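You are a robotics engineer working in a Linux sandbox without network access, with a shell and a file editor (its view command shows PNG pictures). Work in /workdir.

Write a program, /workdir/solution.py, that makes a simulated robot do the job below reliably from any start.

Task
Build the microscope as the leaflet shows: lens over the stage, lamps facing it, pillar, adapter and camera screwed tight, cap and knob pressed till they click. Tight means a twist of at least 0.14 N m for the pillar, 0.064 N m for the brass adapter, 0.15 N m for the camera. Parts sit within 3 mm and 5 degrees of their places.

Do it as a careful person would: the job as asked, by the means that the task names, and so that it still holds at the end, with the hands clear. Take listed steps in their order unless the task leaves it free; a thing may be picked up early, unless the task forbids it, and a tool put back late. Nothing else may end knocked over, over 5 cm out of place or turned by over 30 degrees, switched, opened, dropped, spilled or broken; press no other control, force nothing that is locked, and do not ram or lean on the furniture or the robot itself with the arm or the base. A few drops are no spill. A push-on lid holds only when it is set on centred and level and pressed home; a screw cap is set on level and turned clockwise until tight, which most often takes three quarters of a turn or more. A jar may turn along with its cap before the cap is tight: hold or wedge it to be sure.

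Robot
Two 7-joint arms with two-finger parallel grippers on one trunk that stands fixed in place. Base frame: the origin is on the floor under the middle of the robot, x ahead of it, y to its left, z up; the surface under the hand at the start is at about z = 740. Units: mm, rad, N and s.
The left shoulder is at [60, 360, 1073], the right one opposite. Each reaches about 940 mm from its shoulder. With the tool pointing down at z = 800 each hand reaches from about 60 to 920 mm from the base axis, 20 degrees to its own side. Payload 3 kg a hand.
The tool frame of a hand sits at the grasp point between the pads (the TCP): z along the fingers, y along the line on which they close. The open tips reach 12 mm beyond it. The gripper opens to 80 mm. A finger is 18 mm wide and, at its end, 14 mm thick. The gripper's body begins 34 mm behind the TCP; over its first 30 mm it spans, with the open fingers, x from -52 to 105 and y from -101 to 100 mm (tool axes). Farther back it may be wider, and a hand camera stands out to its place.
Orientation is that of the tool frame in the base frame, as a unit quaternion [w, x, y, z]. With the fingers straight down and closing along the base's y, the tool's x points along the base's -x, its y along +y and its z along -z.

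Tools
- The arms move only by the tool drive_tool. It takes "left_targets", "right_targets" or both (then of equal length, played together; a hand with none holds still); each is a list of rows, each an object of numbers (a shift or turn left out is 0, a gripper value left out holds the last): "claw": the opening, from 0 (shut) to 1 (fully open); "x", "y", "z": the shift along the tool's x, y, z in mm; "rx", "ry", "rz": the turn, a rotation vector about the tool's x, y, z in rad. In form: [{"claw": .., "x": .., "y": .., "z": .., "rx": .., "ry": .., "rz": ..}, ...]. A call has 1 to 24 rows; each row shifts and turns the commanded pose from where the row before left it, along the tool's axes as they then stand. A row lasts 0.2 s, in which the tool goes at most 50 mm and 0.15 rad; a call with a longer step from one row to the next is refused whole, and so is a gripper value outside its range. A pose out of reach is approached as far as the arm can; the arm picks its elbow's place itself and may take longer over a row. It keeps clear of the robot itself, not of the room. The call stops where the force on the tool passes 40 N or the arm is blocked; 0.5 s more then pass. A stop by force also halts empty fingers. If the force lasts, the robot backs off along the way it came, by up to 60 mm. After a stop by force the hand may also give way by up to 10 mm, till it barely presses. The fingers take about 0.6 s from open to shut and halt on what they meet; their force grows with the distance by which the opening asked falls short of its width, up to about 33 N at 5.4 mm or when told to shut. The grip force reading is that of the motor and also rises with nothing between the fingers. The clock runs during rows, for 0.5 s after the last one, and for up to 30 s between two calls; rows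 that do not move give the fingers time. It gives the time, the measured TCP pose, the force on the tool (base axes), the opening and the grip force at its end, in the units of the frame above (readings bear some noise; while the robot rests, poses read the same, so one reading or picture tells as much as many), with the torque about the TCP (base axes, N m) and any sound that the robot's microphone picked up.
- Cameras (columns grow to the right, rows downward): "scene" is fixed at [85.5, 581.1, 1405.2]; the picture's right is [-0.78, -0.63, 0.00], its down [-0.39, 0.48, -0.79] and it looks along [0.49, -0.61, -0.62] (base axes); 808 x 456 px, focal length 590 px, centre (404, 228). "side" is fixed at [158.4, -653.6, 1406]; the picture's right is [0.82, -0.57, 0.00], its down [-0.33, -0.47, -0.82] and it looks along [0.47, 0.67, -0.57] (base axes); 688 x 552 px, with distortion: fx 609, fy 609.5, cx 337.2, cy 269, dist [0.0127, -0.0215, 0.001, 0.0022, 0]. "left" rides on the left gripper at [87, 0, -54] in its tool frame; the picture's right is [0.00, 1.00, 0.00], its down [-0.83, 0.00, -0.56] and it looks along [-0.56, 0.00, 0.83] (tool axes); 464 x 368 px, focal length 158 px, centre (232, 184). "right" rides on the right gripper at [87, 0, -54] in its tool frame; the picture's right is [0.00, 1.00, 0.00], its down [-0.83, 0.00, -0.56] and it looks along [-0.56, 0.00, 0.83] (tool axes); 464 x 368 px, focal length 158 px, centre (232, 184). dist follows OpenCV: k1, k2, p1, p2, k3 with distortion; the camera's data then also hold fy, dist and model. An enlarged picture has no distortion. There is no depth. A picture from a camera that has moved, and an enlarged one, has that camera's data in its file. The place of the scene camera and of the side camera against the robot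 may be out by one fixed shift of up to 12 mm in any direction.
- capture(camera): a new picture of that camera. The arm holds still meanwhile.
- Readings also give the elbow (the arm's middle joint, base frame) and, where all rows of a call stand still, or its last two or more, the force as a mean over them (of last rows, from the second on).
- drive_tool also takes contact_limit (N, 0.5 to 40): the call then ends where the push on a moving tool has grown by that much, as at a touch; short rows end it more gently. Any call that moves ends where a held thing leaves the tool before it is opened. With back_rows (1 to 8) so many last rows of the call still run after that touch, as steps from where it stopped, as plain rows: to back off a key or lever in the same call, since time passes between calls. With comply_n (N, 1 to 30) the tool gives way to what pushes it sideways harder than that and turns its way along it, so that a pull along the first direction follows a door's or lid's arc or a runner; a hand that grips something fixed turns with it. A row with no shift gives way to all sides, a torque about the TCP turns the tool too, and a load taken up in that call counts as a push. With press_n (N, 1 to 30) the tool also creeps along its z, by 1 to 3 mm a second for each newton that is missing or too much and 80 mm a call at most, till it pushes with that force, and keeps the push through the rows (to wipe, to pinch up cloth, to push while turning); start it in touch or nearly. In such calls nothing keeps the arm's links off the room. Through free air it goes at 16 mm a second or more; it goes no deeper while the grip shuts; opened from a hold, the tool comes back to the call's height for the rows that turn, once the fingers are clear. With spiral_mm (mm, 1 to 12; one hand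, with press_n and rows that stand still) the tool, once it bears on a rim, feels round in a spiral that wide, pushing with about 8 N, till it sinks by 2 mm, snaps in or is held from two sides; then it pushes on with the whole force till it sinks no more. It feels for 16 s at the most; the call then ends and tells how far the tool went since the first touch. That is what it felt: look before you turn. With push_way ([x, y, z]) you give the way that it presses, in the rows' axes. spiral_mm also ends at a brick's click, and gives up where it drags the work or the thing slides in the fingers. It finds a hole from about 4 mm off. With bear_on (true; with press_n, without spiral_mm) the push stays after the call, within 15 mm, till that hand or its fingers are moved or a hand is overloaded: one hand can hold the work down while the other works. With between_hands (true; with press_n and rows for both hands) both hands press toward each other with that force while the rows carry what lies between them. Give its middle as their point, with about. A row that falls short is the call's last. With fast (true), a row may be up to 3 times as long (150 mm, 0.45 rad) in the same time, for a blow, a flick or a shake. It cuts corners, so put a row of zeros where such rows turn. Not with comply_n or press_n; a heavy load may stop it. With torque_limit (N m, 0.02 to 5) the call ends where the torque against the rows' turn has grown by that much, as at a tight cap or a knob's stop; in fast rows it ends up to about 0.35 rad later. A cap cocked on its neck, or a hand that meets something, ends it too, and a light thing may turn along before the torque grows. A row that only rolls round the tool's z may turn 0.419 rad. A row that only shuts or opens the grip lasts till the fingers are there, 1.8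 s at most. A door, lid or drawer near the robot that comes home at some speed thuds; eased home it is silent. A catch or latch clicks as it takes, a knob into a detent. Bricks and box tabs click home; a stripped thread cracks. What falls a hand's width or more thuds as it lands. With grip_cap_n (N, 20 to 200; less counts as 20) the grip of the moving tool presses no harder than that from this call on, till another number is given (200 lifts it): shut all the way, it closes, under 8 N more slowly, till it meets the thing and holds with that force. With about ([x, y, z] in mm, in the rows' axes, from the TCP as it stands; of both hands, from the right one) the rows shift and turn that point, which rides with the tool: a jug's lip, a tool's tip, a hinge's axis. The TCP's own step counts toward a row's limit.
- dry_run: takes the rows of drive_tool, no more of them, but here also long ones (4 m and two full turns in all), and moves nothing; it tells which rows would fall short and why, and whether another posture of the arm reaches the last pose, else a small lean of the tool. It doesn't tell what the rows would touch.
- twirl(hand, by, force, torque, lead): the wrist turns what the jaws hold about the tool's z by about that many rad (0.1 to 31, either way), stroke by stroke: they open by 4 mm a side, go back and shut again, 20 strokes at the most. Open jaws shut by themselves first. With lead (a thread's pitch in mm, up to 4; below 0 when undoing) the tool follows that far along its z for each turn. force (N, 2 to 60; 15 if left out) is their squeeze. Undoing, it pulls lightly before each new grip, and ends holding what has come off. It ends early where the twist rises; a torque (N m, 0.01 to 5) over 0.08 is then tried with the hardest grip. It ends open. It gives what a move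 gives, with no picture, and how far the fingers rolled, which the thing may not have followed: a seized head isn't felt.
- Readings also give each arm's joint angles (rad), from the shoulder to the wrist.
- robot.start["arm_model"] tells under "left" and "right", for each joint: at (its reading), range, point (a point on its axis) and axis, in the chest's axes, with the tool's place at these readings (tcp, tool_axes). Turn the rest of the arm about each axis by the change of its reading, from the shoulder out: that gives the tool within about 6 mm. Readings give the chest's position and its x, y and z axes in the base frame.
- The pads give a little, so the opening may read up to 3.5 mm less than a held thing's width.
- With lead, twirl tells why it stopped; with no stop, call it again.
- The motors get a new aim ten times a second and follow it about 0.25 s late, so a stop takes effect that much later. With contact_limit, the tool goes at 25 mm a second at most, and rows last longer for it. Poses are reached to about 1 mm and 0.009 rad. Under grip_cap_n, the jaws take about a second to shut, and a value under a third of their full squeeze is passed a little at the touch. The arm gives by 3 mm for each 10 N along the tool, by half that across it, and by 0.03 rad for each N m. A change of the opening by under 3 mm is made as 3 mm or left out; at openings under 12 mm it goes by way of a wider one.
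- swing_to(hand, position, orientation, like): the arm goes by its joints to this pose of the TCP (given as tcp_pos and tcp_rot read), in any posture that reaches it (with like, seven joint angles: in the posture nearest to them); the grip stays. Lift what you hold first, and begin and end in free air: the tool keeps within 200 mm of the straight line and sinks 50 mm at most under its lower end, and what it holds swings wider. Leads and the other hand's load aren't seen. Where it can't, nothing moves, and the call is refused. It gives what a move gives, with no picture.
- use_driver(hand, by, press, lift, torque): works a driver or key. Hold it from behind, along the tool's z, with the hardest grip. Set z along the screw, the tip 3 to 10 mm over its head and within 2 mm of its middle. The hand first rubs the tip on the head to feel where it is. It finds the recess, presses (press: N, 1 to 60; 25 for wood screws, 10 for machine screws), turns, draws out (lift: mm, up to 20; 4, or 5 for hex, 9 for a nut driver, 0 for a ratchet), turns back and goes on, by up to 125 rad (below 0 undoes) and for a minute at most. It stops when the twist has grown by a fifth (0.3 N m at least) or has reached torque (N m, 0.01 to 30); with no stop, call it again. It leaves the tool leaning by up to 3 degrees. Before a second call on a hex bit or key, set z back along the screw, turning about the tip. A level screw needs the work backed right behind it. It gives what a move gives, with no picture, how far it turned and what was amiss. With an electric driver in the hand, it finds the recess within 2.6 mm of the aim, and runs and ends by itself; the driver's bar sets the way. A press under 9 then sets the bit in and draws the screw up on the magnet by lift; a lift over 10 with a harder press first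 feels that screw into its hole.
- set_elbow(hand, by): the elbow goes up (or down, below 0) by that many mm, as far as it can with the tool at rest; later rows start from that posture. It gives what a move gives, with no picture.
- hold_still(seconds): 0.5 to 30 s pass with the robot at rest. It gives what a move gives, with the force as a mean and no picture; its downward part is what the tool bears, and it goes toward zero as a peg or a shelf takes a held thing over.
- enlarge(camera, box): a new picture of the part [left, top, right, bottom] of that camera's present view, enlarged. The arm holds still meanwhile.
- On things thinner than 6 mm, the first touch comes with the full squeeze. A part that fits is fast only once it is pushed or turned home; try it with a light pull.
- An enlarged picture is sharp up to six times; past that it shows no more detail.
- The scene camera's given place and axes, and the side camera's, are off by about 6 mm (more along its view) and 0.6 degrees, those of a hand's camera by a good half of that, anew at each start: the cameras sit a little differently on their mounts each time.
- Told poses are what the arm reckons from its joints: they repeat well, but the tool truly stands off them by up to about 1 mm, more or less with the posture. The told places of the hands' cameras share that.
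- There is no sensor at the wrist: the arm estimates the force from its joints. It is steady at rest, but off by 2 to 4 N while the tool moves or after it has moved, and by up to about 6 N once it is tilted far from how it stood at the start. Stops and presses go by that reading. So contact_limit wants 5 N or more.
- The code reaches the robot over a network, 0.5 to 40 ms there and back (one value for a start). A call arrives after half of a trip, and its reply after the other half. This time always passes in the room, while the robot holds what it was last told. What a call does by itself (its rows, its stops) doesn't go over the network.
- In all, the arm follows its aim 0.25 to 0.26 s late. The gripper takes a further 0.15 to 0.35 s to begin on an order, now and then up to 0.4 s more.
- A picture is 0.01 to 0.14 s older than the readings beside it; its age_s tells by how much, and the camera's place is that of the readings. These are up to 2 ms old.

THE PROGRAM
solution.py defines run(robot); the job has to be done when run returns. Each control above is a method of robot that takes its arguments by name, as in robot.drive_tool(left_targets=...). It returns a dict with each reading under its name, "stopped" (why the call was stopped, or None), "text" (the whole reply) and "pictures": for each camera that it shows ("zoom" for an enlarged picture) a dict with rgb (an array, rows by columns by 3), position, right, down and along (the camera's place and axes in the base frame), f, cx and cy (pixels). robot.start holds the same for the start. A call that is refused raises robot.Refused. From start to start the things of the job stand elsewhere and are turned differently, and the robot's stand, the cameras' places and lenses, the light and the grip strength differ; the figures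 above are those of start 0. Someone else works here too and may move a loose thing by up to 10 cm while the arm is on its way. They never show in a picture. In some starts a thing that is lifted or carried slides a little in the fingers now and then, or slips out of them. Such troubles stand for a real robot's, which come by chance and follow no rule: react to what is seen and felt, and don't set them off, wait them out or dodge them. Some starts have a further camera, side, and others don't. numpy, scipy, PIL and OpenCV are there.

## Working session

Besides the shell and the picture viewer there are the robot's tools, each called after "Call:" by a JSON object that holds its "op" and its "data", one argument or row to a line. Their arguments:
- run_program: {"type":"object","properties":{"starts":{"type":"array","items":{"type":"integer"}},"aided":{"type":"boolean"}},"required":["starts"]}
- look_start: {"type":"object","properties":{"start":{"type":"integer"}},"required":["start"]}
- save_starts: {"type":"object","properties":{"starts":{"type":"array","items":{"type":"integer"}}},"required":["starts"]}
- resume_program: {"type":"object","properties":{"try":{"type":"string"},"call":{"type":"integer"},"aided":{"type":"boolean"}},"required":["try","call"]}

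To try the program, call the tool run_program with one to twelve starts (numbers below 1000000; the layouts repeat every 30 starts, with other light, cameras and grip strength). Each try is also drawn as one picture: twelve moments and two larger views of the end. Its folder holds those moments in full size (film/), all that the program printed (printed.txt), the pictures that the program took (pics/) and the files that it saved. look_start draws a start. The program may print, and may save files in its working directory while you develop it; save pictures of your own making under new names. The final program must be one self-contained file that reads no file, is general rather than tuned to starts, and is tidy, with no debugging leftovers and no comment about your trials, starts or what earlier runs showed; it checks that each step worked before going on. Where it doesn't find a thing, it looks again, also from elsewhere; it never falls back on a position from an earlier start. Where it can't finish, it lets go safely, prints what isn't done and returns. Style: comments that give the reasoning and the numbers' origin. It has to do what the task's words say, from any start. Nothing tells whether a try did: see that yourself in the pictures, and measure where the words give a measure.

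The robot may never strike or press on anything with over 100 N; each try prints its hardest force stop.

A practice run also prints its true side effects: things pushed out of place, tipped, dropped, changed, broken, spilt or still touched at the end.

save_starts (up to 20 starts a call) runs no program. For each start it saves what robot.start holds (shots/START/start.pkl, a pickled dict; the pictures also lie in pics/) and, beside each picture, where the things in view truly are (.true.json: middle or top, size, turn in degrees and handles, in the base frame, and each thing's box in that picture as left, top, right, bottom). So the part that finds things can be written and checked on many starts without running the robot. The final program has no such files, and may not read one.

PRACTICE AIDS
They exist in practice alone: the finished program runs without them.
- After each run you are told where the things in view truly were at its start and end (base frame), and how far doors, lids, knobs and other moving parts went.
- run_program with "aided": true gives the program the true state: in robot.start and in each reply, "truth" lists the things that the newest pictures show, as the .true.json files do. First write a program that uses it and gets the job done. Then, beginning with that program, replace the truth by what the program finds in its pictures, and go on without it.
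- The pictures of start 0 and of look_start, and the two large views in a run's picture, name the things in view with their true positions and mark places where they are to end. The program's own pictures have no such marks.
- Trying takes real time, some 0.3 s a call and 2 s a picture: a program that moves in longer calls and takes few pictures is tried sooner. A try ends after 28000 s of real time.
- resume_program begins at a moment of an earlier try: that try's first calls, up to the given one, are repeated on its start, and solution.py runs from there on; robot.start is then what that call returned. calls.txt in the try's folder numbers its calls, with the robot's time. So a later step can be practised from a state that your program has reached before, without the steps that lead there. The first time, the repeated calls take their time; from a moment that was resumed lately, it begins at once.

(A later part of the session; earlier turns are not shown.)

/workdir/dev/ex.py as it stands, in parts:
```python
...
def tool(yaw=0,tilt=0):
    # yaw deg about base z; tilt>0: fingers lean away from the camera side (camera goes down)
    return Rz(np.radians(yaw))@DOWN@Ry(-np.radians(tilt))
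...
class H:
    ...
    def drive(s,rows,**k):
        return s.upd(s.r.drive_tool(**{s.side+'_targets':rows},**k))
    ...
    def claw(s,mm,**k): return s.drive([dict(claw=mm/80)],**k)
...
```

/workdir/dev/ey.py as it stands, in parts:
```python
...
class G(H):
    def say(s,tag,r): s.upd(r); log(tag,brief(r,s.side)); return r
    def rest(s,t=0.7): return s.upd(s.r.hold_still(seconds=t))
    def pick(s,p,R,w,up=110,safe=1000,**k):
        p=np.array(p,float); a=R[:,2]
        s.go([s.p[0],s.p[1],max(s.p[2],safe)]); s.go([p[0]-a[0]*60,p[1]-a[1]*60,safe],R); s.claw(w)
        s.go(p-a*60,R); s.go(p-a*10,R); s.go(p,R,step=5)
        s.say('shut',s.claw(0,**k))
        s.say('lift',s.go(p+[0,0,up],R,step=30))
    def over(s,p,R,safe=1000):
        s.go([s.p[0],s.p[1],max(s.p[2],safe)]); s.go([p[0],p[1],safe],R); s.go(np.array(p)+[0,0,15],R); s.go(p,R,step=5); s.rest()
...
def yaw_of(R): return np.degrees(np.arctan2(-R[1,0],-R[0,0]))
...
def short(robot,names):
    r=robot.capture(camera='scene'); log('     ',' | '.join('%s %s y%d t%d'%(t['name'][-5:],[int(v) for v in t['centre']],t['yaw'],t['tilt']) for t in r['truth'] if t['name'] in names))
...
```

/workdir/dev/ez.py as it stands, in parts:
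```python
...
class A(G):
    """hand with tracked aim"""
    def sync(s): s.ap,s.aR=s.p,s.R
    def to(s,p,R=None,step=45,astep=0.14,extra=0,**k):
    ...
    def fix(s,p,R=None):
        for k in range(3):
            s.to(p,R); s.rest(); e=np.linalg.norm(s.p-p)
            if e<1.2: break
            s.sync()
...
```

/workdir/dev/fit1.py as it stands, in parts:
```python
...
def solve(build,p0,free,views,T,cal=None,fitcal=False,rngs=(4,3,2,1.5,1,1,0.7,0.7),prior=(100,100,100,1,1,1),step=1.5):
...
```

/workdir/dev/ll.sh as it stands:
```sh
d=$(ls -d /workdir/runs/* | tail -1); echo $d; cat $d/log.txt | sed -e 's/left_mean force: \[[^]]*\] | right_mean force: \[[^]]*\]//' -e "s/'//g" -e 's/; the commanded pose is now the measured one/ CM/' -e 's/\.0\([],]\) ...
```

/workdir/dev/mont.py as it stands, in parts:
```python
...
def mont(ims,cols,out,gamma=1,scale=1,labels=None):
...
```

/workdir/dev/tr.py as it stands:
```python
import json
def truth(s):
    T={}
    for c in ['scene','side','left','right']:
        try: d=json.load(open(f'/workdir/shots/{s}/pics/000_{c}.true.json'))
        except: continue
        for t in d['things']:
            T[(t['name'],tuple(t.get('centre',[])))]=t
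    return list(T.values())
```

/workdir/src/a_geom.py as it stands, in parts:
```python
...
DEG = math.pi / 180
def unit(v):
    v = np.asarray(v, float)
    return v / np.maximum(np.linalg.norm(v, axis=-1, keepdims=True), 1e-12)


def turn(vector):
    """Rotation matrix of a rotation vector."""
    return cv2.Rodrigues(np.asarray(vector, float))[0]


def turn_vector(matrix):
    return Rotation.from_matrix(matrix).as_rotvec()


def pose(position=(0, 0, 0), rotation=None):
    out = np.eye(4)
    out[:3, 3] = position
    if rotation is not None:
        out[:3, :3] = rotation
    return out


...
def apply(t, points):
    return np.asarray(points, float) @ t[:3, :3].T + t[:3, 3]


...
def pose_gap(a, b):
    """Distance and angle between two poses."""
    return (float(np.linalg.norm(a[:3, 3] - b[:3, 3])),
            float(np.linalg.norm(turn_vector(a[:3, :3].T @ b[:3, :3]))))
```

```bash
cd /workdir && sh dev/ll.sh | grep -v -e '^shut' -e '^lift' -e '^go err' | cut -c1-200 | sed -e 's/truth {name: //' | head -60
```

```text
/workdir/runs/020_start5
air 0.02 0.1 stopped in row 3 (left hand): the torque grew by the amount asked CM 45
air 0.02 0.3 stopped in row 5 (left hand): the torque grew by the amount asked CM -8
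air 0.04 0.1 stopped in row 2 (left hand): the torque grew by the amount asked CM 48
air 0.04 0.3 None -51
air 0.06 0.1 stopped in row 12 (left hand): the torque grew by the amount asked CM -9
air 0.06 0.3 None -50
air 0.09 0.1 stopped in row 2 (left hand): the torque grew by the amount asked CM 48
air 0.09 0.3 None -50
air 0.12 0.1 None -50
air 0.12 0.3 None -51
stroke [t306.6]  || stopped in row 4 (right hand): the torque grew by the amount asked CM || p[479.3  85.5 890.3] F[-0.1 -2.1  0.2] Tq[0.05, -0.02, -0.11] w33.0 g31.9
      s arm [522, 85, 854] y-90 t2 |  lens [481, 85, 833] y-87 t2 | apter [480, 85, 884] y176 t2
   at yaw 29.9
again
stroke [t315.1]  || stopped in row 9 (right hand): the torque grew by the amount asked CM || p[480.7  85.3 888.2] F[-1.1 -0.2  0.1] Tq[-0.1, -0.15, 0] w33.3 g32.1
      s arm [522, 84, 854] y-90 t1 |  lens [481, 84, 835] y-73 t1 | apter [481, 83, 886] y90 t1
   at yaw -38.6
cam down [t341.6]  || stopped in row 5 (right hand): the force on the tool changed by as much as was asked; the commanded pose now lies on the rows line, as far along as the tool got || p[479.   84.3 
      s arm [522, 85, 854] y-90 t2 |  lens [481, 86, 834] y-78 t1 | apter [480, 85, 884] y85 t1 | amera [479, 84, 922] y50 t1
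211 341.6 s capture
```

```bash
cd /workdir && cat >> dev/ez.py <<'E'
def screw(h,C,ax,a0,a1,w,plan,tq,names,pitch=0.8,step=0.25):
    Rt=rv(np.cross([0,0,1],ax)); C=np.array(C,float); ax=np.array(ax); tot=0
    for press in plan:
        r0=h.to(C-ax*press*0.3,Rt@tool(a0)); 
        r=h.to(C-ax*(press*0.3+pitch*(a0-a1)/360),Rt@tool(a1),astep=step,torque_limit=tq); ya=a0+(yaw_of(h.R)-a0+270)%360-270; tot+=a0-ya
        log('press',press,'F0 %.1f F1 %s Tz %.2f %.2f'%(r0[h.side+'_wrist_force'][2],h.F,r0[h.side+'_wrist_torque'][2],r[h.side+'_wrist_torque'][2]),'turn %.0f tot %.0f'%(a0-ya,tot),'STOP' if r['stopped'] else '','heard' in r['text'] and r['text'].split('heard')[1][:20])
        h.to(C-ax*1,Rt@tool(ya)); h.claw(w); short(h.r,names); h.to(C,Rt@tool((a0+ya)/2),astep=0.4*0+0.14); h.to(C,Rt@tool(a0)); h.claw(0)
E
cat > solution.py <<'E'
import sys; sys.path.insert(0,'/workdir/dev')
from ez import *
def run(robot):
    R=A(robot,'right'); L=A(robot,'left'); L.rest(); R.rest(); L.sync(); R.sync()
    N=['zoom lens','focus arm','brass adapter','camera']
    R.claw(46); R.to(R.p+[0,0,20]); R.rest(); R.sync()
    ax=np.array([-0.03,0,1]); ax/=np.linalg.norm(ax); Rt=rv(np.cross([0,0,1],ax))
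    C=np.array([480,84.5,887.])
    R.fix(C,Rt@tool(55)); R.claw(0)
    screw(R,C,ax,55,-55,46,[12]*9+[20,20,28,28,35],0.3,N[:3])
    R.claw(50); R.to(C+[0,0,110],tool(0))
    R.pick([499,-69,748+36],tool(14),64); R.go([480,-69,1000]); R.over([479,84.5,897+36+4],tool(45),safe=1000); R.sync()
    R.say('cam down',R.to(R.ap-[0,0,14],step=2,contact_limit=6)); short(robot,N)
    C=np.array([479,84.5,R.p[2]])
    screw(R,C,ax,45,-45,60,[12]*11+[20,20,28,28,35,35],0.3,N)
E
```

```text
(no output)
```

Call:
{"op": "resume_program", "data": {
  "try": "018_start5",
  "call": 151,
  "aided": true
}}

```text
start 5: the program ran to its end; ended at 598 s after 274 calls; force stops 0; side effects: scope camera is still touched; picture: runs/021_start5/film.png
truly, at the start (base frame, mm): stage disc middle [393.0, 225.0, 761.0], turned -90.0 degrees; lamp middle [352.0, 33.0, 757.0], turned -111.0 degrees; lamp middle [677.0, -226.0, 748.0], turned -40.0 degrees; height sleeve middle [669.0, 280.0, 775.0], turned -150.0 degrees; focus arm middle [479.0, 300.0, 765.0], turned -90.0 degrees; zoom lens middle [593.0, -45.0, 784.0], turned -90.0 degrees; dimmer knob middle [490.0, 384.0, 756.0], turned -15.0 degrees; pillar middle [593.0, 215.0, 837.0], turned -90.0 degrees; pillar cap middle [668.0, -122.0, 747.0], turned 47.0 degrees; brass adapter middle [578.0, -118.0, 766.0], turned 149.0 degrees; camera middle [499.0, -69.0, 771.0], turned 14.0 degrees; white charging lead middle [617.0, -310.0, 742.0]; small flat plug middle [716.0, -284.0, 744.0], turned -90.0 degrees; wide plug middle [717.0, -336.0, 744.0], turned -90.0 degrees; microscope foot middle [508.0, 85.0, 764.0], turned -90.0 degrees; microscope work board middle [493.0, 85.0, 751.0], turned -90.0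 degrees
truly, at the end (base frame, mm): stage disc middle [393.0, 225.0, 761.0], turned -90.0 degrees; lamp middle [352.0, 33.0, 757.0], turned -111.0 degrees; lamp middle [677.0, -226.0, 748.0], turned -40.0 degrees; height sleeve middle [572.0, 84.0, 803.0], turned -143.0 degrees; focus arm middle [524.0, 85.0, 854.0], turned -90.0 degrees; zoom lens middle [483.0, 85.0, 842.0], turned 126.0 degrees; dimmer knob middle [490.0, 384.0, 756.0], turned -15.0 degrees; pillar middle [572.0, 85.0, 857.0], turned -5.0 degrees; pillar cap middle [572.0, 85.0, 945.0], turned 49.0 degrees; brass adapter middle [482.0, 86.0, 891.0], turned 53.0 degrees; camera middle [482.0, 86.0, 927.0], turned 9.0 degrees; microscope foot middle [510.0, 85.0, 764.0], turned -90.0 degrees; microscope work board middle [493.0, 85.0, 751.0], turned -90.0 degrees; microscope leaflet middle [807.0, 68.0, 873.0], turned -91.0 degrees
```

```bash
cd /workdir && sh dev/ll.sh | grep -v -e '^shut' -e '^lift' -e '^go err' | cut -c1-200 | sed -e 's/truth {name: //' -e 's/False//' | paste - - | tr -s ' ' | head -60
```

```text
/workdir/runs/021_start5	press 12 F0 6.5 F1 [-0.4 -2.5 7.6] Tz -0.19 -0.06 turn 110 tot 110 
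 s arm [522, 89, 854] y-95 t2 | lens [482, 93, 833] y-125 t2 | apter [480, 93, 884] y58 t2	press 12 F0 5.6 F1 [-4.2 1.3 5.1] Tz -0.08 -0.10 turn 110 tot 220 
 s arm [522, 84, 854] y-89 t2 | lens [482, 83, 834] y-123 t2 | apter [480, 83, 884] y-28 t2	press 12 F0 7.5 F1 [1.7 0.2 2.6] Tz -0.06 -0.12 turn 110 tot 330 
 s arm [522, 85, 854] y-90 t2 | lens [482, 85, 833] y-127 t2 | apter [480, 85, 884] y-136 t2	press 12 F0 5.9 F1 [ 0.4 -1.5 4.7] Tz -0.14 -0.11 turn 110 tot 439 
 s arm [523, 86, 854] y-91 t2 | lens [482, 86, 833] y-125 t2 | apter [480, 87, 883] y114 t2	press 12 F0 4.0 F1 [1.3 0. 4.5] Tz -0.21 -0.11 turn 110 tot 549 
 s arm [523, 85, 854] y-90 t2 | lens [481, 85, 833] y-122 t2 | apter [480, 85, 883] y1 t2	press 12 F0 5.0 F1 [0.4 1.7 4.1] Tz -0.14 -0.12 turn 110 tot 659 
 s arm [523, 84, 854] y-89 t2 | lens [482, 83, 833] y-117 t2 | apter [481, 83, 883] y-101 t2	press 12 F0 8.0 F1 [ 1. -1. 5.1] Tz -0.14 -0.01 turn 110 tot 769 
 s arm [523, 85, 854] y-90 t2 | lens [481, 85, 833] y-114 t2 | apter [480, 85, 883] y138 t2	press 12 F0 6.2 F1 [0. 0.3 3.5] Tz -0.27 0.00 turn 110 tot 879 
 s arm [523, 85, 854] y-90 t2 | lens [481, 84, 833] y-115 t2 | apter [480, 85, 882] y28 t2	press 12 F0 6.5 F1 [-0.1 -0.9 5.4] Tz -0.12 -0.06 turn 110 tot 989 
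 s arm [521, 84, 855] y-90 t2 | lens [481, 84, 834] y-113 t2 | apter [480, 85, 883] y-78 t2	press 20 F0 12.0 F1 [-2.1 2.1 9. ] Tz -0.07 -0.04 turn 110 tot 1099 
 s arm [523, 88, 854] y-93 t2 | lens [482, 90, 833] y-110 t2 | apter [480, 90, 882] y179 t2	press 20 F0 11.1 F1 [-6.1 3.1 8.8] Tz -0.17 0.02 turn 110 tot 1209 
 s arm [523, 84, 854] y-89 t2 | lens [482, 84, 833] y139 t2 | apter [481, 84, 882] y66 t2	press 28 F0 14.2 F1 [ 1.1 1.2 12.3] Tz -0.11 -0.02 turn 110 tot 1319 
 s arm [523, 85, 854] y-90 t2 | lens [482, 85, 833] y30 t2 | apter [481, 85, 882] y-43 t2	press 28 F0 16.4 F1 [-0.8 1.3 12. ] Tz -0.24 -0.04 turn 110 tot 1429 
 s arm [523, 87, 854] y-93 t2 | lens [482, 90, 836] y-82 t2 | apter [483, 89, 884] y-155 t2	press 35 F0 20.1 F1 [-2.1 1.4 15.8] Tz -0.10 0.09 turn 110 tot 1539 
 s arm [523, 84, 854] y-90 t2 | lens [483, 84, 833] y148 t2 | apter [481, 85, 882] y76 t2	cam down [t431.9] || stopped in row 5 (right hand): the force on the tool changed by as much as was asked; the commanded pose now lies on the rows line, as far along as the tool got || p[478.7 84.2 
 s arm [523, 85, 854] y-91 t2 | lens [482, 85, 833] y150 t2 | apter [481, 85, 882] y78 t2 | amera [480, 85, 919] y45 t2	press 12 F0 7.0 F1 [-1.9 0.1 4.3] Tz -0.22 -0.24 turn 90 tot 90 
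 s arm [523, 85, 854] y-90 t2 | lens [483, 84, 833] y151 t2 | apter [481, 85, 882] y79 t2 | amera [480, 85, 919] y-45 t2	press 12 F0 8.5 F1 [-3.6 -0.5 8.8] Tz -0.17 -0.13 turn 90 tot 180 
 s arm [523, 84, 854] y-90 t2 | lens [482, 84, 833] y170 t2 | apter [481, 84, 882] y98 t2 | amera [479, 84, 919] y-76 t2	press 12 F0 2.3 F1 [ 0.1 -0.9 2.7] Tz -0.17 -0.08 turn 90 tot 271 
 s arm [524, 84, 854] y-89 t2 | lens [482, 84, 834] y-152 t1 | apter [482, 83, 883] y135 t1 | amera [482, 82, 920] y-83 t1	press 12 F0 4.8 F1 [-1.8 -0.6 3.4] Tz -0.12 -0.16 turn 90 tot 361 
 s arm [524, 84, 854] y-89 t2 | lens [483, 84, 835] y-61 t1 | apter [482, 82, 883] y-134 t1 | amera [482, 82, 920] y-82 t1	press 12 F0 2.7 F1 [-1.6 -1.8 2. ] Tz -0.14 -0.03 turn 90 tot 451 
 s arm [524, 84, 854] y-90 t2 | lens [482, 84, 835] y30 t1 | apter [482, 83, 884] y-43 t1 | amera [482, 82, 921] y-82 t1	press 12 F0 -0.4 F1 [ 0.1 -1.7 0.5] Tz -0.03 -0.05 turn 90 tot 541 
 s arm [524, 84, 854] y-89 t2 | lens [483, 84, 836] y60 t1 | apter [482, 82, 885] y-13 t1 | amera [482, 82, 921] y-82 t1	press 12 F0 -2.5 F1 [-0.8 1. -2.8] Tz -0.07 0.02 turn 90 tot 632 
 s arm [524, 84, 854] y-89 t2 | lens [482, 84, 837] y61 t1 | apter [482, 83, 885] y-12 t1 | amera [482, 82, 922] y-81 t1	press 12 F0 -4.4 F1 [ 1.2 -1.8 -4.7] Tz 0.04 -0.02 turn 90 tot 722 
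 s arm [524, 84, 854] y-90 t2 | lens [482, 84, 837] y62 t2 | apter [482, 83, 886] y-11 t2 | amera [481, 82, 922] y-81 t2	press 12 F0 -2.5 F1 [ 0.5 1.6 -3.9] Tz -0.10 -0.11 turn 90 tot 812 
 s arm [524, 85, 854] y-90 t2 | lens [482, 85, 837] y62 t2 | apter [482, 83, 886] y-11 t2 | amera [482, 82, 923] y-81 t2	press 12 F0 -3.1 F1 [-1.1 -0.9 -3.8] Tz -0.01 -0.08 turn 90 tot 902 
 s arm [524, 84, 854] y-90 t2 | lens [482, 84, 838] y62 t2 | apter [482, 83, 887] y-11 t2 | amera [482, 82, 924] y-81 t2	press 12 F0 -3.9 F1 [-1.3 -1. -3.8] Tz -0.03 -0.10 turn 90 tot 992 
 s arm [524, 84, 854] y-90 t2 | lens [482, 84, 839] y62 t2 | apter [482, 83, 887] y-11 t2 | amera [482, 82, 924] y-81 t2	press 20 F0 -2.3 F1 [-0.8 -0.8 -1.5] Tz -0.04 -0.02 turn 90 tot 1082 
 s arm [524, 85, 854] y-90 t2 | lens [482, 85, 838] y73 t2 | apter [482, 83, 887] y0 t2 | amera [481, 82, 923] y-81 t2	press 20 F0 -4.9 F1 [ 1. -0.1 -3.2] Tz -0.12 -0.07 turn 90 tot 1172 
 s arm [524, 84, 854] y-90 t2 | lens [482, 84, 839] y73 t1 | apter [482, 83, 888] y0 t1 | amera [481, 82, 925] y-81 t1	press 28 F0 0.5 F1 [-2.6 1.3 5.1] Tz -0.17 -0.07 turn 90 tot 1262 
 s arm [524, 84, 854] y-90 t2 | lens [482, 84, 840] y164 t1 | apter [482, 83, 888] y91 t1 | amera [482, 82, 925] y-81 t1	press 28 F0 1.5 F1 [ 0.4 -2.8 -0.6] Tz 0.03 -0.07 turn 90 tot 1353 
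 s arm [524, 84, 854] y-90 t2 | lens [483, 84, 841] y-145 t1 | apter [482, 83, 889] y142 t1 | amera [482, 82, 926] y-82 t1	press 35 F0 3.7 F1 [-1.3 1.1 4. ] Tz -0.08 -0.12 turn 90 tot 1443 
 s arm [524, 84, 854] y-89 t2 | lens [482, 83, 841] y-55 t1 | apter [482, 83, 890] y-128 t1 | amera [481, 82, 926] y-82 t1	press 35 F0 2.6 F1 [-0.2 -1.5 2. ] Tz -0.07 -0.06 turn 90 tot 1533 
 s arm [524, 84, 854] y-89 t2 | lens [483, 84, 841] y36 t1 | apter [482, 83, 890] y-37 t1 | amera [481, 82, 926] y-81 t1	425 597.6 s drive_tool
```

```bash
cd /workdir && awk '$2>405 && $2<425' runs/021_start5/calls.txt | tr '\n' ';'; cat >> dev/ez.py <<'E'
def load(h,ax,F):
    f0=h.F[2]
    for k in range(4):
        miss=F-(h.F[2]-f0)
        if miss<2.5: break
        h.to(h.ap-ax*miss*0.45,extra=1)
    return h.F[2]-f0
E
cat > solution.py <<'E'
import sys; sys.path.insert(0,'/workdir/dev')
from ez import *
def run(robot):
    R=A(robot,'right'); L=A(robot,'left'); L.rest(); R.rest(); L.sync(); R.sync()
    N=['zoom lens','focus arm','brass adapter']
    ax=np.array([-0.03,0,1]); ax/=np.linalg.norm(ax); Rt=rv(np.cross([0,0,1],ax))
    C=np.array([481,85,887.]); R.claw(48)
    for F in (15,30):
      for tq in (0.15,0.2,0.25,0.3,0.35,0.4,0.5):
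        out=[]
        for k in range(2):
            R.fix(C,Rt@tool(15)); R.claw(0); f=load(R,ax,F); t0=R.last['right_wrist_torque'][2]; z=R.p[2]
            r=R.to(R.ap,Rt@tool(-15),astep=0.1,torque_limit=tq); ya=yaw_of(R.R)
            out.append('F %.0f>%.0f z%.1f Tz %.2f>%.2f turn %.0f %s %s'%(f,R.F[2],z,t0,r['right_wrist_torque'][2],15-ya,'STOP' if r['stopped'] else '','crack' in r['text'] or ''))
            if not r['stopped']: R.to(R.ap+ax*F*0.45)
            R.claw(48)
        log(F,tq,out)
      short(robot,N)
E
```

```text
269 406.8 s drive_tool;270 408.7 s drive_tool;271 410.4 s drive_tool;272 411.5 s drive_tool;273 413.4 s drive_tool;274 414.1 s drive_tool;275 415.4 s drive_tool;276 416.5 s drive_tool;277 417.8 s drive_tool;278 418.7 s drive_tool;279 419.7 s drive_tool;280 421.3 s drive_tool;281 422.6 s drive_tool;282 423.7 s drive_tool;283 424.4 s drive_tool;
```

Call:
{"op": "resume_program", "data": {
  "try": "021_start5",
  "call": 270,
  "aided": true
}}

```text
start 5: the program ran to its end; ended at 664 s after 215 calls; force stops 0; side effects: none; picture: runs/022_start5/film.png
truly, at the start (base frame, mm): stage disc middle [393.0, 225.0, 761.0], turned -90.0 degrees; lamp middle [352.0, 33.0, 757.0], turned -111.0 degrees; lamp middle [677.0, -226.0, 748.0], turned -40.0 degrees; height sleeve middle [669.0, 280.0, 775.0], turned -150.0 degrees; focus arm middle [479.0, 300.0, 765.0], turned -90.0 degrees; zoom lens middle [593.0, -45.0, 784.0], turned -90.0 degrees; dimmer knob middle [490.0, 384.0, 756.0], turned -15.0 degrees; pillar middle [593.0, 215.0, 837.0], turned -90.0 degrees; pillar cap middle [668.0, -122.0, 747.0], turned 47.0 degrees; brass adapter middle [578.0, -118.0, 766.0], turned 149.0 degrees; camera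 middle [499.0, -69.0, 771.0], turned 14.0 degrees; white charging lead middle [617.0, -310.0, 742.0]; small flat plug middle [716.0, -284.0, 744.0], turned -90.0 degrees; wide plug middle [717.0, -336.0, 744.0], turned -90.0 degrees; microscope foot middle [508.0, 85.0, 764.0], turned -90.0 degrees; microscope work board middle [493.0, 85.0, 751.0], turned -90.0 degrees
truly, at the end (base frame, mm): stage disc middle [395.0, 225.0, 761.0], turned -90.0 degrees; lamp middle [354.0, 33.0, 757.0], turned -111.0 degrees; lamp middle [677.0, -226.0, 748.0], turned -40.0 degrees; height sleeve middle [575.0, 85.0, 803.0], turned -150.0 degrees; focus arm middle [527.0, 81.0, 854.0], turned -86.0 degrees; zoom lens middle [486.0, 78.0, 833.0], turned -14.0 degrees; dimmer knob middle [492.0, 384.0, 756.0], turned -15.0 degrees; pillar middle [575.0, 85.0, 857.0], turned -8.0 degrees; pillar cap middle [575.0, 85.0, 945.0], turned 46.0 degrees; brass adapter middle [484.0, 78.0, 882.0], turned -87.0 degrees; camera middle [501.0, -69.0, 771.0], turned 14.0 degrees; microscope foot middle [513.0, 85.0, 764.0], turned -90.0 degrees; microscope work board middle [495.0, 85.0, 751.0], turned -90.0 degrees; microscope leaflet middle [807.0, 68.0, 873.0], turned -91.0 degrees; white charging lead middle [617.0, -310.0, 742.0]
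```

```bash
cd /workdir && sh dev/ll.sh | cut -c1-200
```

```text
/workdir/runs/022_start5
15 0.15 [F 13>1 z885.9 Tz -0.23>-0.06 turn 2 STOP , F 14>2 z886.6 Tz -0.17>-0.10 turn 6 STOP ]
15 0.2 [F 14>13 z886.8 Tz -0.20>0.02 turn 30  , F 14>13 z886.6 Tz -0.25>-0.09 turn 29  ]
15 0.25 [F 13>11 z886.1 Tz -0.25>-0.05 turn 30  , F 14>11 z886.4 Tz -0.17>-0.04 turn 29  ]
15 0.3 [F 13>11 z886.5 Tz -0.25>-0.03 turn 30  , F 16>14 z886.4 Tz -0.23>0.03 turn 30  ]
15 0.35 [F 16>12 z886.2 Tz -0.15>-0.01 turn 30  , F 14>14 z886.1 Tz -0.19>0.09 turn 30  ]
15 0.4 [F 15>15 z886.0 Tz -0.23>-0.01 turn 29  , F 14>15 z885.5 Tz -0.32>0.05 turn 30  ]
15 0.5 [F 16>14 z886.1 Tz -0.22>0.00 turn 30  , F 16>12 z886.0 Tz -0.24>0.11 turn 30  ]
      s arm [524, 85, 854] y-91 t2 |  lens [484, 86, 833] y137 t2 | apter [482, 86, 882] y64 t2
30 0.15 [F 29>1 z885.5 Tz -0.18>-0.07 turn 3 STOP , F 28>0 z883.8 Tz -0.38>-0.13 turn 3 STOP ]
30 0.2 [F 29>-1 z886.3 Tz -0.24>-0.03 turn 4 STOP , F 30>-0 z884.9 Tz -0.16>0.01 turn 4 STOP ]
30 0.25 [F 29>1 z886.3 Tz -0.18>-0.08 turn 6 STOP , F 29>2 z883.3 Tz -0.18>-0.07 turn 4 STOP ]
30 0.3 [F 29>1 z884.6 Tz -0.23>-0.13 turn 7 STOP , F 28>2 z884.8 Tz -0.26>-0.10 turn 12 STOP ]
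30 0.35 [F 29>-1 z885.9 Tz -0.26>-0.03 turn 4 STOP , F 28>25 z885.9 Tz -0.20>0.08 turn 29  ]
30 0.4 [F 30>26 z884.1 Tz -0.21>0.10 turn 29  , F 29>22 z886.4 Tz -0.31>0.08 turn 29  ]
30 0.5 [F 29>24 z885.9 Tz -0.22>0.14 turn 29  , F 28>26 z886.5 Tz -0.29>0.16 turn 29  ]
      s arm [527, 81, 854] y-86 t2 |  lens [486, 78, 833] y-14 t2 | apter [484, 78, 882] y-87 t2
485 664.3 s capture
```

```bash
cd /workdir
cat > src/e_arm.py <<'E'
# ----------------------------------------------------------------------------
# Arm kinematics, for many postures at once, from the robot's own arm model.
# ----------------------------------------------------------------------------

REST_POSTURE = np.array([0.15, 0.25, 0.1, 1.95, 0.0, 1.0, 0.0])  # elbow up, as the robot stands at the start
JOINT_MARGIN = 0.1  # kept from the joints' ends, where the robot starts to fall short of its rows
STRETCHED = 0.65    # elbow angle under which the arm is nearly straight and stops following


class Arm:
    def __init__(self, model, chest):
        self.at, self.limits = np.array(model["at"]), np.array(model["range"])
        self.points = apply(chest, model["point"])
        self.axes = unit(model["axis"]) @ chest[:3, :3].T
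        self.tool = chest @ pose(model["tcp"], Rotation.from_matrix(np.transpose(model["tool_axes"])).as_matrix())
        self.cross = np.array([np.cross(np.eye(3), axis) for axis in self.axes])
        self.low, self.high = self.limits[:, 0] + JOINT_MARGIN, self.limits[:, 1] - JOINT_MARGIN
        self.low[3] = STRETCHED

    def forward(self, q):
        """For rows of joint angles: the tool's poses, and each joint's point and axis."""
        rotation, shift = np.tile(np.eye(3), (len(q), 1, 1)), np.zeros((len(q), 3))
        points, axes = np.zeros((2, len(q), 7, 3))
        for i, k in enumerate(self.cross):
            points[:, i], axes[:, i] = rotation @ self.points[i] + shift, rotation @ self.axes[i]
            a = (q[:, i] - self.at[i])[:, None, None]
            rotation = rotation @ (np.eye(3) + np.sin(a) * k + (1 - np.cos(a)) * (k @ k))
            shift = points[:, i] - rotation @ self.points[i]
        tools = np.tile(np.eye(4), (len(q), 1, 1))
        tools[:, :3, :3], tools[:, :3, 3] = rotation @ self.tool[:3, :3], rotation @ self.tool[:3, 3] + shift
        return tools, points, axes

    def _step(self, q, goals, pull):
        """One least-squares step toward the goals (in metres and rad), and the error before it."""
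        tools, points, axes = self.forward(q)
        jacobian = np.concatenate([np.cross(axes, tools[:, None, :3, 3] - points) / 400, axes], 2)
        error = np.hstack([(goals[:, :3, 3] - tools[:, :3, 3]) / 400,
                           turn_vector(goals[:, :3, :3] @ tools[:, :3, :3].transpose(0, 2, 1))])
        wanted = error - np.einsum("nij,ni->nj", jacobian, pull)
        gram = jacobian.transpose(0, 2, 1) @ jacobian + 1e-3 * np.eye(6)
        step = pull + (jacobian @ np.linalg.solve(gram, wanted[..., None]))[..., 0]
        return step / np.maximum(1, np.abs(step).max(1, keepdims=True) / 0.5), np.linalg.norm(error, axis=1)
E
cat > solution.py <<'E'
import sys; sys.path.insert(0,'/workdir/dev')
from ez import *
for f in ('a_geom','e_arm'): exec(open('/workdir/src/%s.py'%f).read())
def run(robot):
    s=robot.start; arm=Arm(s['arm_model']['right'],pose(s['chest position'],np.transpose(s['chest axes'])))
    R=A(robot,'right'); L=A(robot,'left'); L.sync(); L.to([400,500,1150])
    rng=np.random.default_rng(1); n=0
    while n<22:
        q=REST_POSTURE+rng.uniform(-1,1,7)*[0.5,0.4,0.6,0.5,1.2,0.9,2.5]+[0,0,0,0,0,0.2,-0.7]
        if n>=16: q=R.q+rng.uniform(-1,1,7)*0.03*(n-15)
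        T=arm.forward(q[None])[0][0]
        if not (T[2,3]>1080 and 350<T[0,3]<700 and -600<T[1,3]<50 and T[2,2]<-0.1): continue
        n+=1; q0=R.q; t0=R.last['time']
        P=arm.forward(q0+(q-q0)*np.linspace(0,1,21)[:,None])[0][:,:3,3]; d=unit(P[-1]-P[0]); dev=np.linalg.norm(np.cross(P-P[0],d),axis=1).max(); sink=min(P[0,2],P[-1,2])-P[:,2].min()
        try:
            r=R.upd(robot.swing_to(hand='right',position=T[:3,3].tolist(),orientation=Rq(T[:3,:3]),like=q.tolist()))
            e=pose_gap(pose(R.p,R.R),T); dq=R.q-q; tt=r['time']-t0
            R.drive([{}]*3); e2=pose_gap(pose(R.p,R.R),T)
            log('dq %.2f dev %.0f sink %.0f t %.1f err %.1f %.3f then %.1f %.3f'%(np.abs(q-q0).max(),dev,sink,tt,*e,*e2),dq,r['stopped'],r['text'].split('time:')[0][:100])
        except robot.Refused as x: log('dq %.2f dev %.0f sink %.0f'%(np.abs(q-q0).max(),dev,sink),'REFUSED',str(x)[:200])
E
```

```text
(no output)
```

Call:
{"op": "run_program", "data": {
  "starts": [5]
}}

```text
start 5: the program ran to its end; ended at 86 s after 45 calls; force stops 0; side effects: none; picture: runs/023_start5/film.png
truly, at the start (base frame, mm): stage disc middle [393.0, 225.0, 761.0], turned -90.0 degrees; lamp middle [352.0, 33.0, 757.0], turned -111.0 degrees; lamp middle [677.0, -226.0, 748.0], turned -40.0 degrees; height sleeve middle [669.0, 280.0, 775.0], turned -150.0 degrees; focus arm middle [479.0, 300.0, 765.0], turned -90.0 degrees; zoom lens middle [593.0, -45.0, 784.0], turned -90.0 degrees; dimmer knob middle [490.0, 384.0, 756.0], turned -15.0 degrees; pillar middle [593.0, 215.0, 837.0], turned -90.0 degrees; pillar cap middle [668.0, -122.0, 747.0], turned 47.0 degrees; brass adapter middle [578.0, -118.0, 766.0], turned 149.0 degrees; camera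 middle [499.0, -69.0, 771.0], turned 14.0 degrees; white charging lead middle [617.0, -310.0, 742.0]; small flat plug middle [716.0, -284.0, 744.0], turned -90.0 degrees; wide plug middle [717.0, -336.0, 744.0], turned -90.0 degrees; microscope foot middle [508.0, 85.0, 764.0], turned -90.0 degrees; microscope work board middle [493.0, 85.0, 751.0], turned -90.0 degrees
truly, at the end (base frame, mm): stage disc middle [393.0, 225.0, 761.0], turned -90.0 degrees; lamp middle [352.0, 33.0, 757.0], turned -111.0 degrees; lamp middle [677.0, -226.0, 748.0], turned -40.0 degrees; height sleeve middle [669.0, 280.0, 775.0], turned -150.0 degrees; focus arm middle [479.0, 300.0, 765.0], turned -90.0 degrees; zoom lens middle [593.0, -45.0, 784.0], turned -90.0 degrees; dimmer knob middle [490.0, 384.0, 756.0], turned -15.0 degrees; pillar middle [593.0, 215.0, 837.0], turned -90.0 degrees; pillar cap middle [668.0, -122.0, 747.0], turned 47.0 degrees; brass adapter middle [578.0, -118.0, 766.0], turned 149.0 degrees; camera middle [499.0, -69.0, 771.0], turned 14.0 degrees; black charging lead middle [617.0, -434.0, 742.0]; white charging lead middle [617.0, -310.0, 742.0]; white charging lead middle [618.0, -558.0, 742.0]; round pin plug middle [720.0, -408.0, 744.0], turned -90.0 degrees; wide plug middle [717.0, -460.0, 744.0], turned -90.0 degrees
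```

```bash
cd /workdir && sh dev/ll.sh | cut -c1-250
```

```text
/workdir/runs/023_start5
dq 1.04 dev 8 sink 0 t 3.9 err 0.5 0.004 then 0.5 0.003 [-0.04 -0.    0.03 -0.    0.01 -0.    0.  ] None 
dq 2.96 dev 14 sink 0 t 4.7 err 0.3 0.003 then 0.5 0.003 [-0.1   0.    0.09  0.    0.01 -0.01 -0.  ] None 
dq 0.99 dev 10 sink 0 t 2.1 err 0.3 0.005 then 0.2 0.005 [ 0.03 -0.   -0.03 -0.    0.01 -0.01 -0.01] None 
dq 3.63 dev 6 sink 0 t 5.6 err 0.4 0.004 then 0.5 0.006 [-0.08  0.    0.08 -0.    0.   -0.   -0.  ] None 
dq 1.93 dev 77 sink 76 t 3.3 err 0.8 0.004 then 0.6 0.003 [-0.1   0.    0.1  -0.    0.02 -0.   -0.02] None 
dq 1.64 dev 36 sink 0 t 3.0 err 0.7 0.002 then 0.5 0.001 [-0.07 -0.    0.06 -0.    0.02  0.   -0.01] None 
dq 1.64 dev 100 sink 0 t 2.9 err 0.7 0.005 then 0.4 0.004 [ 0.03 -0.01 -0.04  0.    0.01 -0.01 -0.  ] None 
dq 1.74 dev 63 sink 42 t 3.0 err 0.5 0.004 then 0.4 0.004 [ 0. -0. -0. -0. -0. -0.  0.] None 
dq 0.60 dev 8 sink 0 t 1.5 err 0.4 0.005 then 0.3 0.002 [-0.06 -0.    0.07  0.   -0.02 -0.01  0.  ] None 
dq 0.87 dev 30 sink 0 t 2.0 err 0.8 0.004 then 0.2 0.006 [-0.03  0.    0.02 -0.    0.01  0.01 -0.  ] None 
dq 1.47 dev 27 sink 0 t 2.7 err 0.3 0.005 then 0.3 0.004 [ 0.19  0.   -0.19 -0.   -0.01 -0.01  0.01] None 
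dq 3.40 dev 10 sink 0 t 5.3 err 0.4 0.003 then 0.4 0.003 [-0.09 -0.01  0.09  0.   -0.01 -0.01  0.01] None 
dq 4.67 dev 111 sink 53 t 7.0 err 0.8 0.006 then 0.3 0.006 [-0.15 -0.    0.15  0.    0.01 -0.02 -0.  ] None 
dq 2.08 dev 105 sink 16 t 3.5 err 0.4 0.003 then 0.1 0.002 [ 0.02  0.   -0.02 -0.    0.    0.    0.  ] None 
dq 1.83 dev 79 sink 44 t 3.2 err 0.7 0.003 then 0.3 0.003 [-0.03  0.    0.03 -0.    0.01 -0.   -0.01] None 
dq 1.05 dev 24 sink 0 t 2.3 err 0.2 0.003 then 0.3 0.004 [ 0.08  0.   -0.07  0.   -0.    0.    0.  ] None 
dq 0.03 dev 0 sink 0 t 0.9 err 0.3 0.002 then 0.8 0.003 [ 0. -0. -0.  0. -0. -0. -0.] None 
dq 0.04 dev 0 sink 0 t 0.9 err 0.6 0.002 then 0.3 0.001 [-0.01 -0.    0.01 -0.    0.    0.    0.  ] None 
dq 0.08 dev 1 sink 0 t 0.8 err 0.7 0.004 then 0.5 0.004 [-0. -0.  0.  0.  0. -0. -0.] None 
dq 0.12 dev 1 sink 0 t 1.0 err 0.9 0.005 then 0.5 0.003 [-0.05 -0.    0.05 -0.    0.   -0.    0.  ] None 
dq 0.15 dev 1 sink 0 t 1.0 err 0.6 0.004 then 0.6 0.004 [-0.02  0.    0.02 -0.    0.    0.    0.  ] None 
dq 0.16 dev 2 sink 0 t 1.0 err 0.6 0.002 then 0.4 0.002 [-0.04 -0.    0.04 -0.    0.   -0.   -0.01] None 
45 86.0 s drive_tool
```

```bash
cd /workdir
python3 - <<'E'
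import sys,json,pickle; sys.path.insert(0,'dev')
from tr import truth
from mont import mont
exec(open('src/a_geom.py').read())
ims=[]
for s,c in ((0,'scene'),(0,'side'),(4,'side'),(21,'left')):
    d=pickle.load(open(f'shots/{s}/start.pkl','rb')); p=d['pictures'][c]; t=[t for t in truth(s) if 'leaflet' in t['name']][0]
    T=pose(t['centre'][:2]+[740],turn(Z*(t['yaw']+90)*DEG))
    def pr(P):
        v=apply(T,P)-p['position']; z=v@p['along']; return np.stack([p['cx']+p['f']*(v@p['right'])/z,p['cy']+p['f']*(v@p['down'])/z],1)
    im=cv2.resize(p['rgb'],None,fx=2,fy=2,interpolation=cv2.INTER_CUBIC); im=(255*(im/255.)**0.7).astype('u1')
    for poly,col in (([(-96.5,-210,0),(-96.5,210,0),(96.5,210,0),(96.5,-210,0)],(255,0,0)),([(-96.5,-210,0),(-96.5,210,0),(37,210,265),(37,-210,265)],(255,255,0))):
        cv2.polylines(im,[(pr(poly)*2).astype('i4')],True,col,1)
    u=pr([(0,0,100)])[0]*2; x0=int(np.clip(u[0]-300,0,im.shape[1]-600)); y0=int(np.clip(u[1]-230,0,im.shape[0]-480)); ims.append(im[y0:y0+480,x0:x0+600])
mont(ims,2,'pics/a.png')
names={}
for s in range(30):
    T=truth(s); f=np.array([t for t in T if t['name']=='microscope foot'][0]['centre'])-[28,0,0]
    for t in T:
        if 'centre' in t: names.setdefault(t['name'],[]).append(list(np.array(t['centre'])-f)[:2]+[t.get('top_z') or t.get('foot_top_z',[0,0])[1]]+list(t.get('size',[0,0,0])))
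for n,v in names.items():
    v=np.array(v)
    if abs(v[:,1]).mean()>350 or v[:,0].mean()>260: print(n,len(v),v.min(0).astype(int),v.max(0).astype(int))
E
```

```text
Traceback (most recent call last):
  File "<stdin>", line 7, in <module>
IndexError: list index out of range
```

View /workdir/pics/a.png

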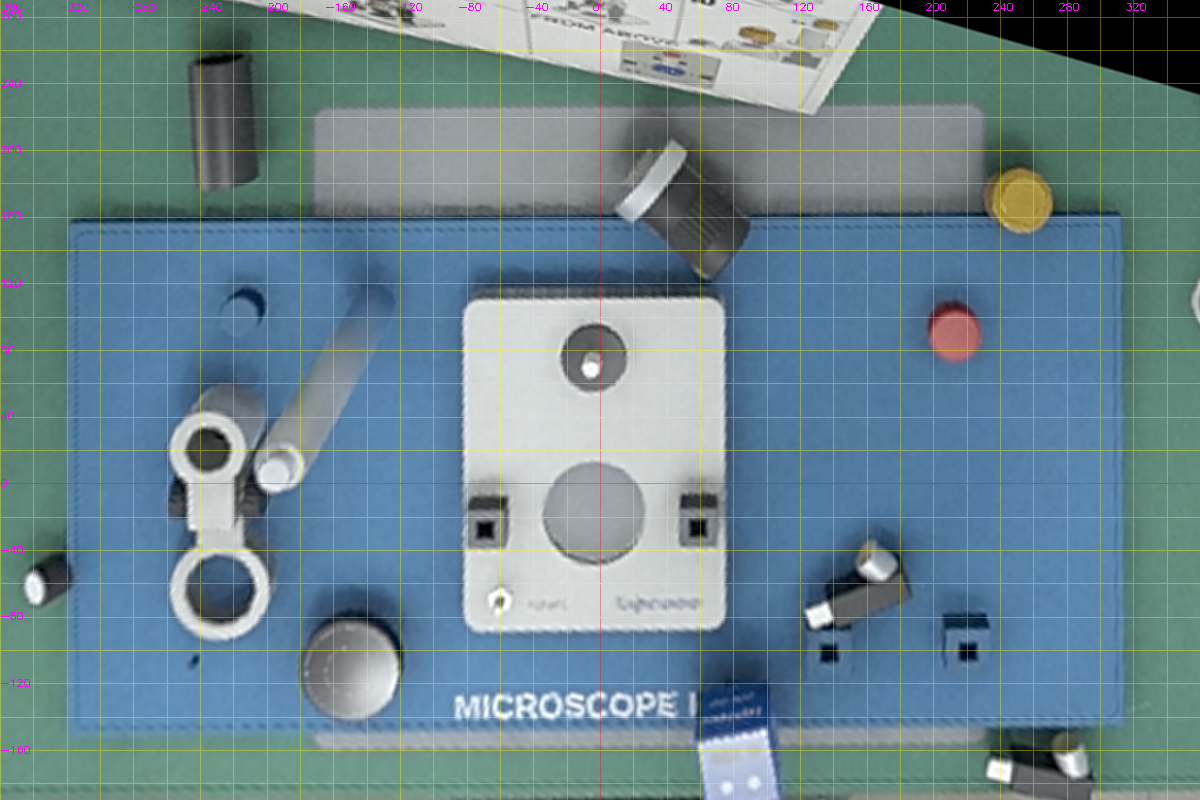

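```bash
cd /workdir && python3 - <<'E'
import sys,json,pickle; sys.path.insert(0,'dev')
from tr import truth
from mont import mont
exec(open('src/a_geom.py').read())
ims=[]
for s,c in ((0,'scene'),(0,'side'),(5,'side'),(11,'scene'),(17,'side'),(2,'side'),(3,'scene')):
    d=pickle.load(open(f'shots/{s}/start.pkl','rb')); p=d['pictures'][c]; t=[t for t in truth(s) if 'leaflet' in t['name']]
    if not t or len(ims)==4: continue
    t=t[0]
    T=pose(t['centre'][:2]+[740],turn(Z*(t['yaw']+90)*DEG))
    def pr(P):
        v=apply(T,P)-p['position']; z=v@p['along']; return np.stack([p['cx']+p['f']*(v@p['right'])/z,p['cy']+p['f']*(v@p['down'])/z],1)
    im=cv2.resize(p['rgb'],None,fx=2,fy=2,interpolation=cv2.INTER_CUBIC); im=(255*(im/255.)**0.7).astype('u1')
    for poly,col in (([(-96.5,-210,0),(-96.5,210,0),(96.5,210,0),(96.5,-210,0)],(255,0,0)),([(-96.5,-210,0),(-96.5,210,0),(37,210,265),(37,-210,265)],(255,255,0))):
        cv2.polylines(im,[(pr(poly)*2).astype('i4')],True,col,1)
    u=pr([(0,0,100)])[0]*2; x0=int(np.clip(u[0]-300,0,im.shape[1]-600)); y0=int(np.clip(u[1]-230,0,im.shape[0]-480)); ims.append(im[y0:y0+480,x0:x0+600])
mont(ims,2,'pics/a.png',scale=0.9)
names={}
for s in range(30):
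    T=truth(s); f=np.array([t for t in T if t['name']=='microscope foot'][0]['centre'])-[28,0,0]
    for t in T:
        if 'centre' in t: names.setdefault(t['name'],[]).append(list(np.array(t['centre'])-f)[:2]+[t.get('top_z') or t.get('foot_top_z',[0,0])[1]]+list(t.get('size',[0,0,0])))
for n,v in names.items():
    v=np.array(v)
    if abs(v[:,1]).mean()>350 or v[:,0].mean()>260: print(n,len(v),v.min(0).astype(int),v.max(0).astype(int))
E
```

```text
white charging lead 25 [ 137 -395  744    0    0    0] [ 137 -395  744    0    0    0]
small flat plug 20 [ 236 -369  748   12    8   42] [ 236 -369  748   12    8   42]
microscope leaflet 8 [ 317 -111 1005  420  193  265] [ 349  100 1005  420  193  265]
wide plug 11 [ 237 -421  749   16    9   44] [ 237 -421  749   16    9   44]
black charging lead 4 [ 137 -519  744    0    0    0] [ 138 -519  744    0    0    0]
```

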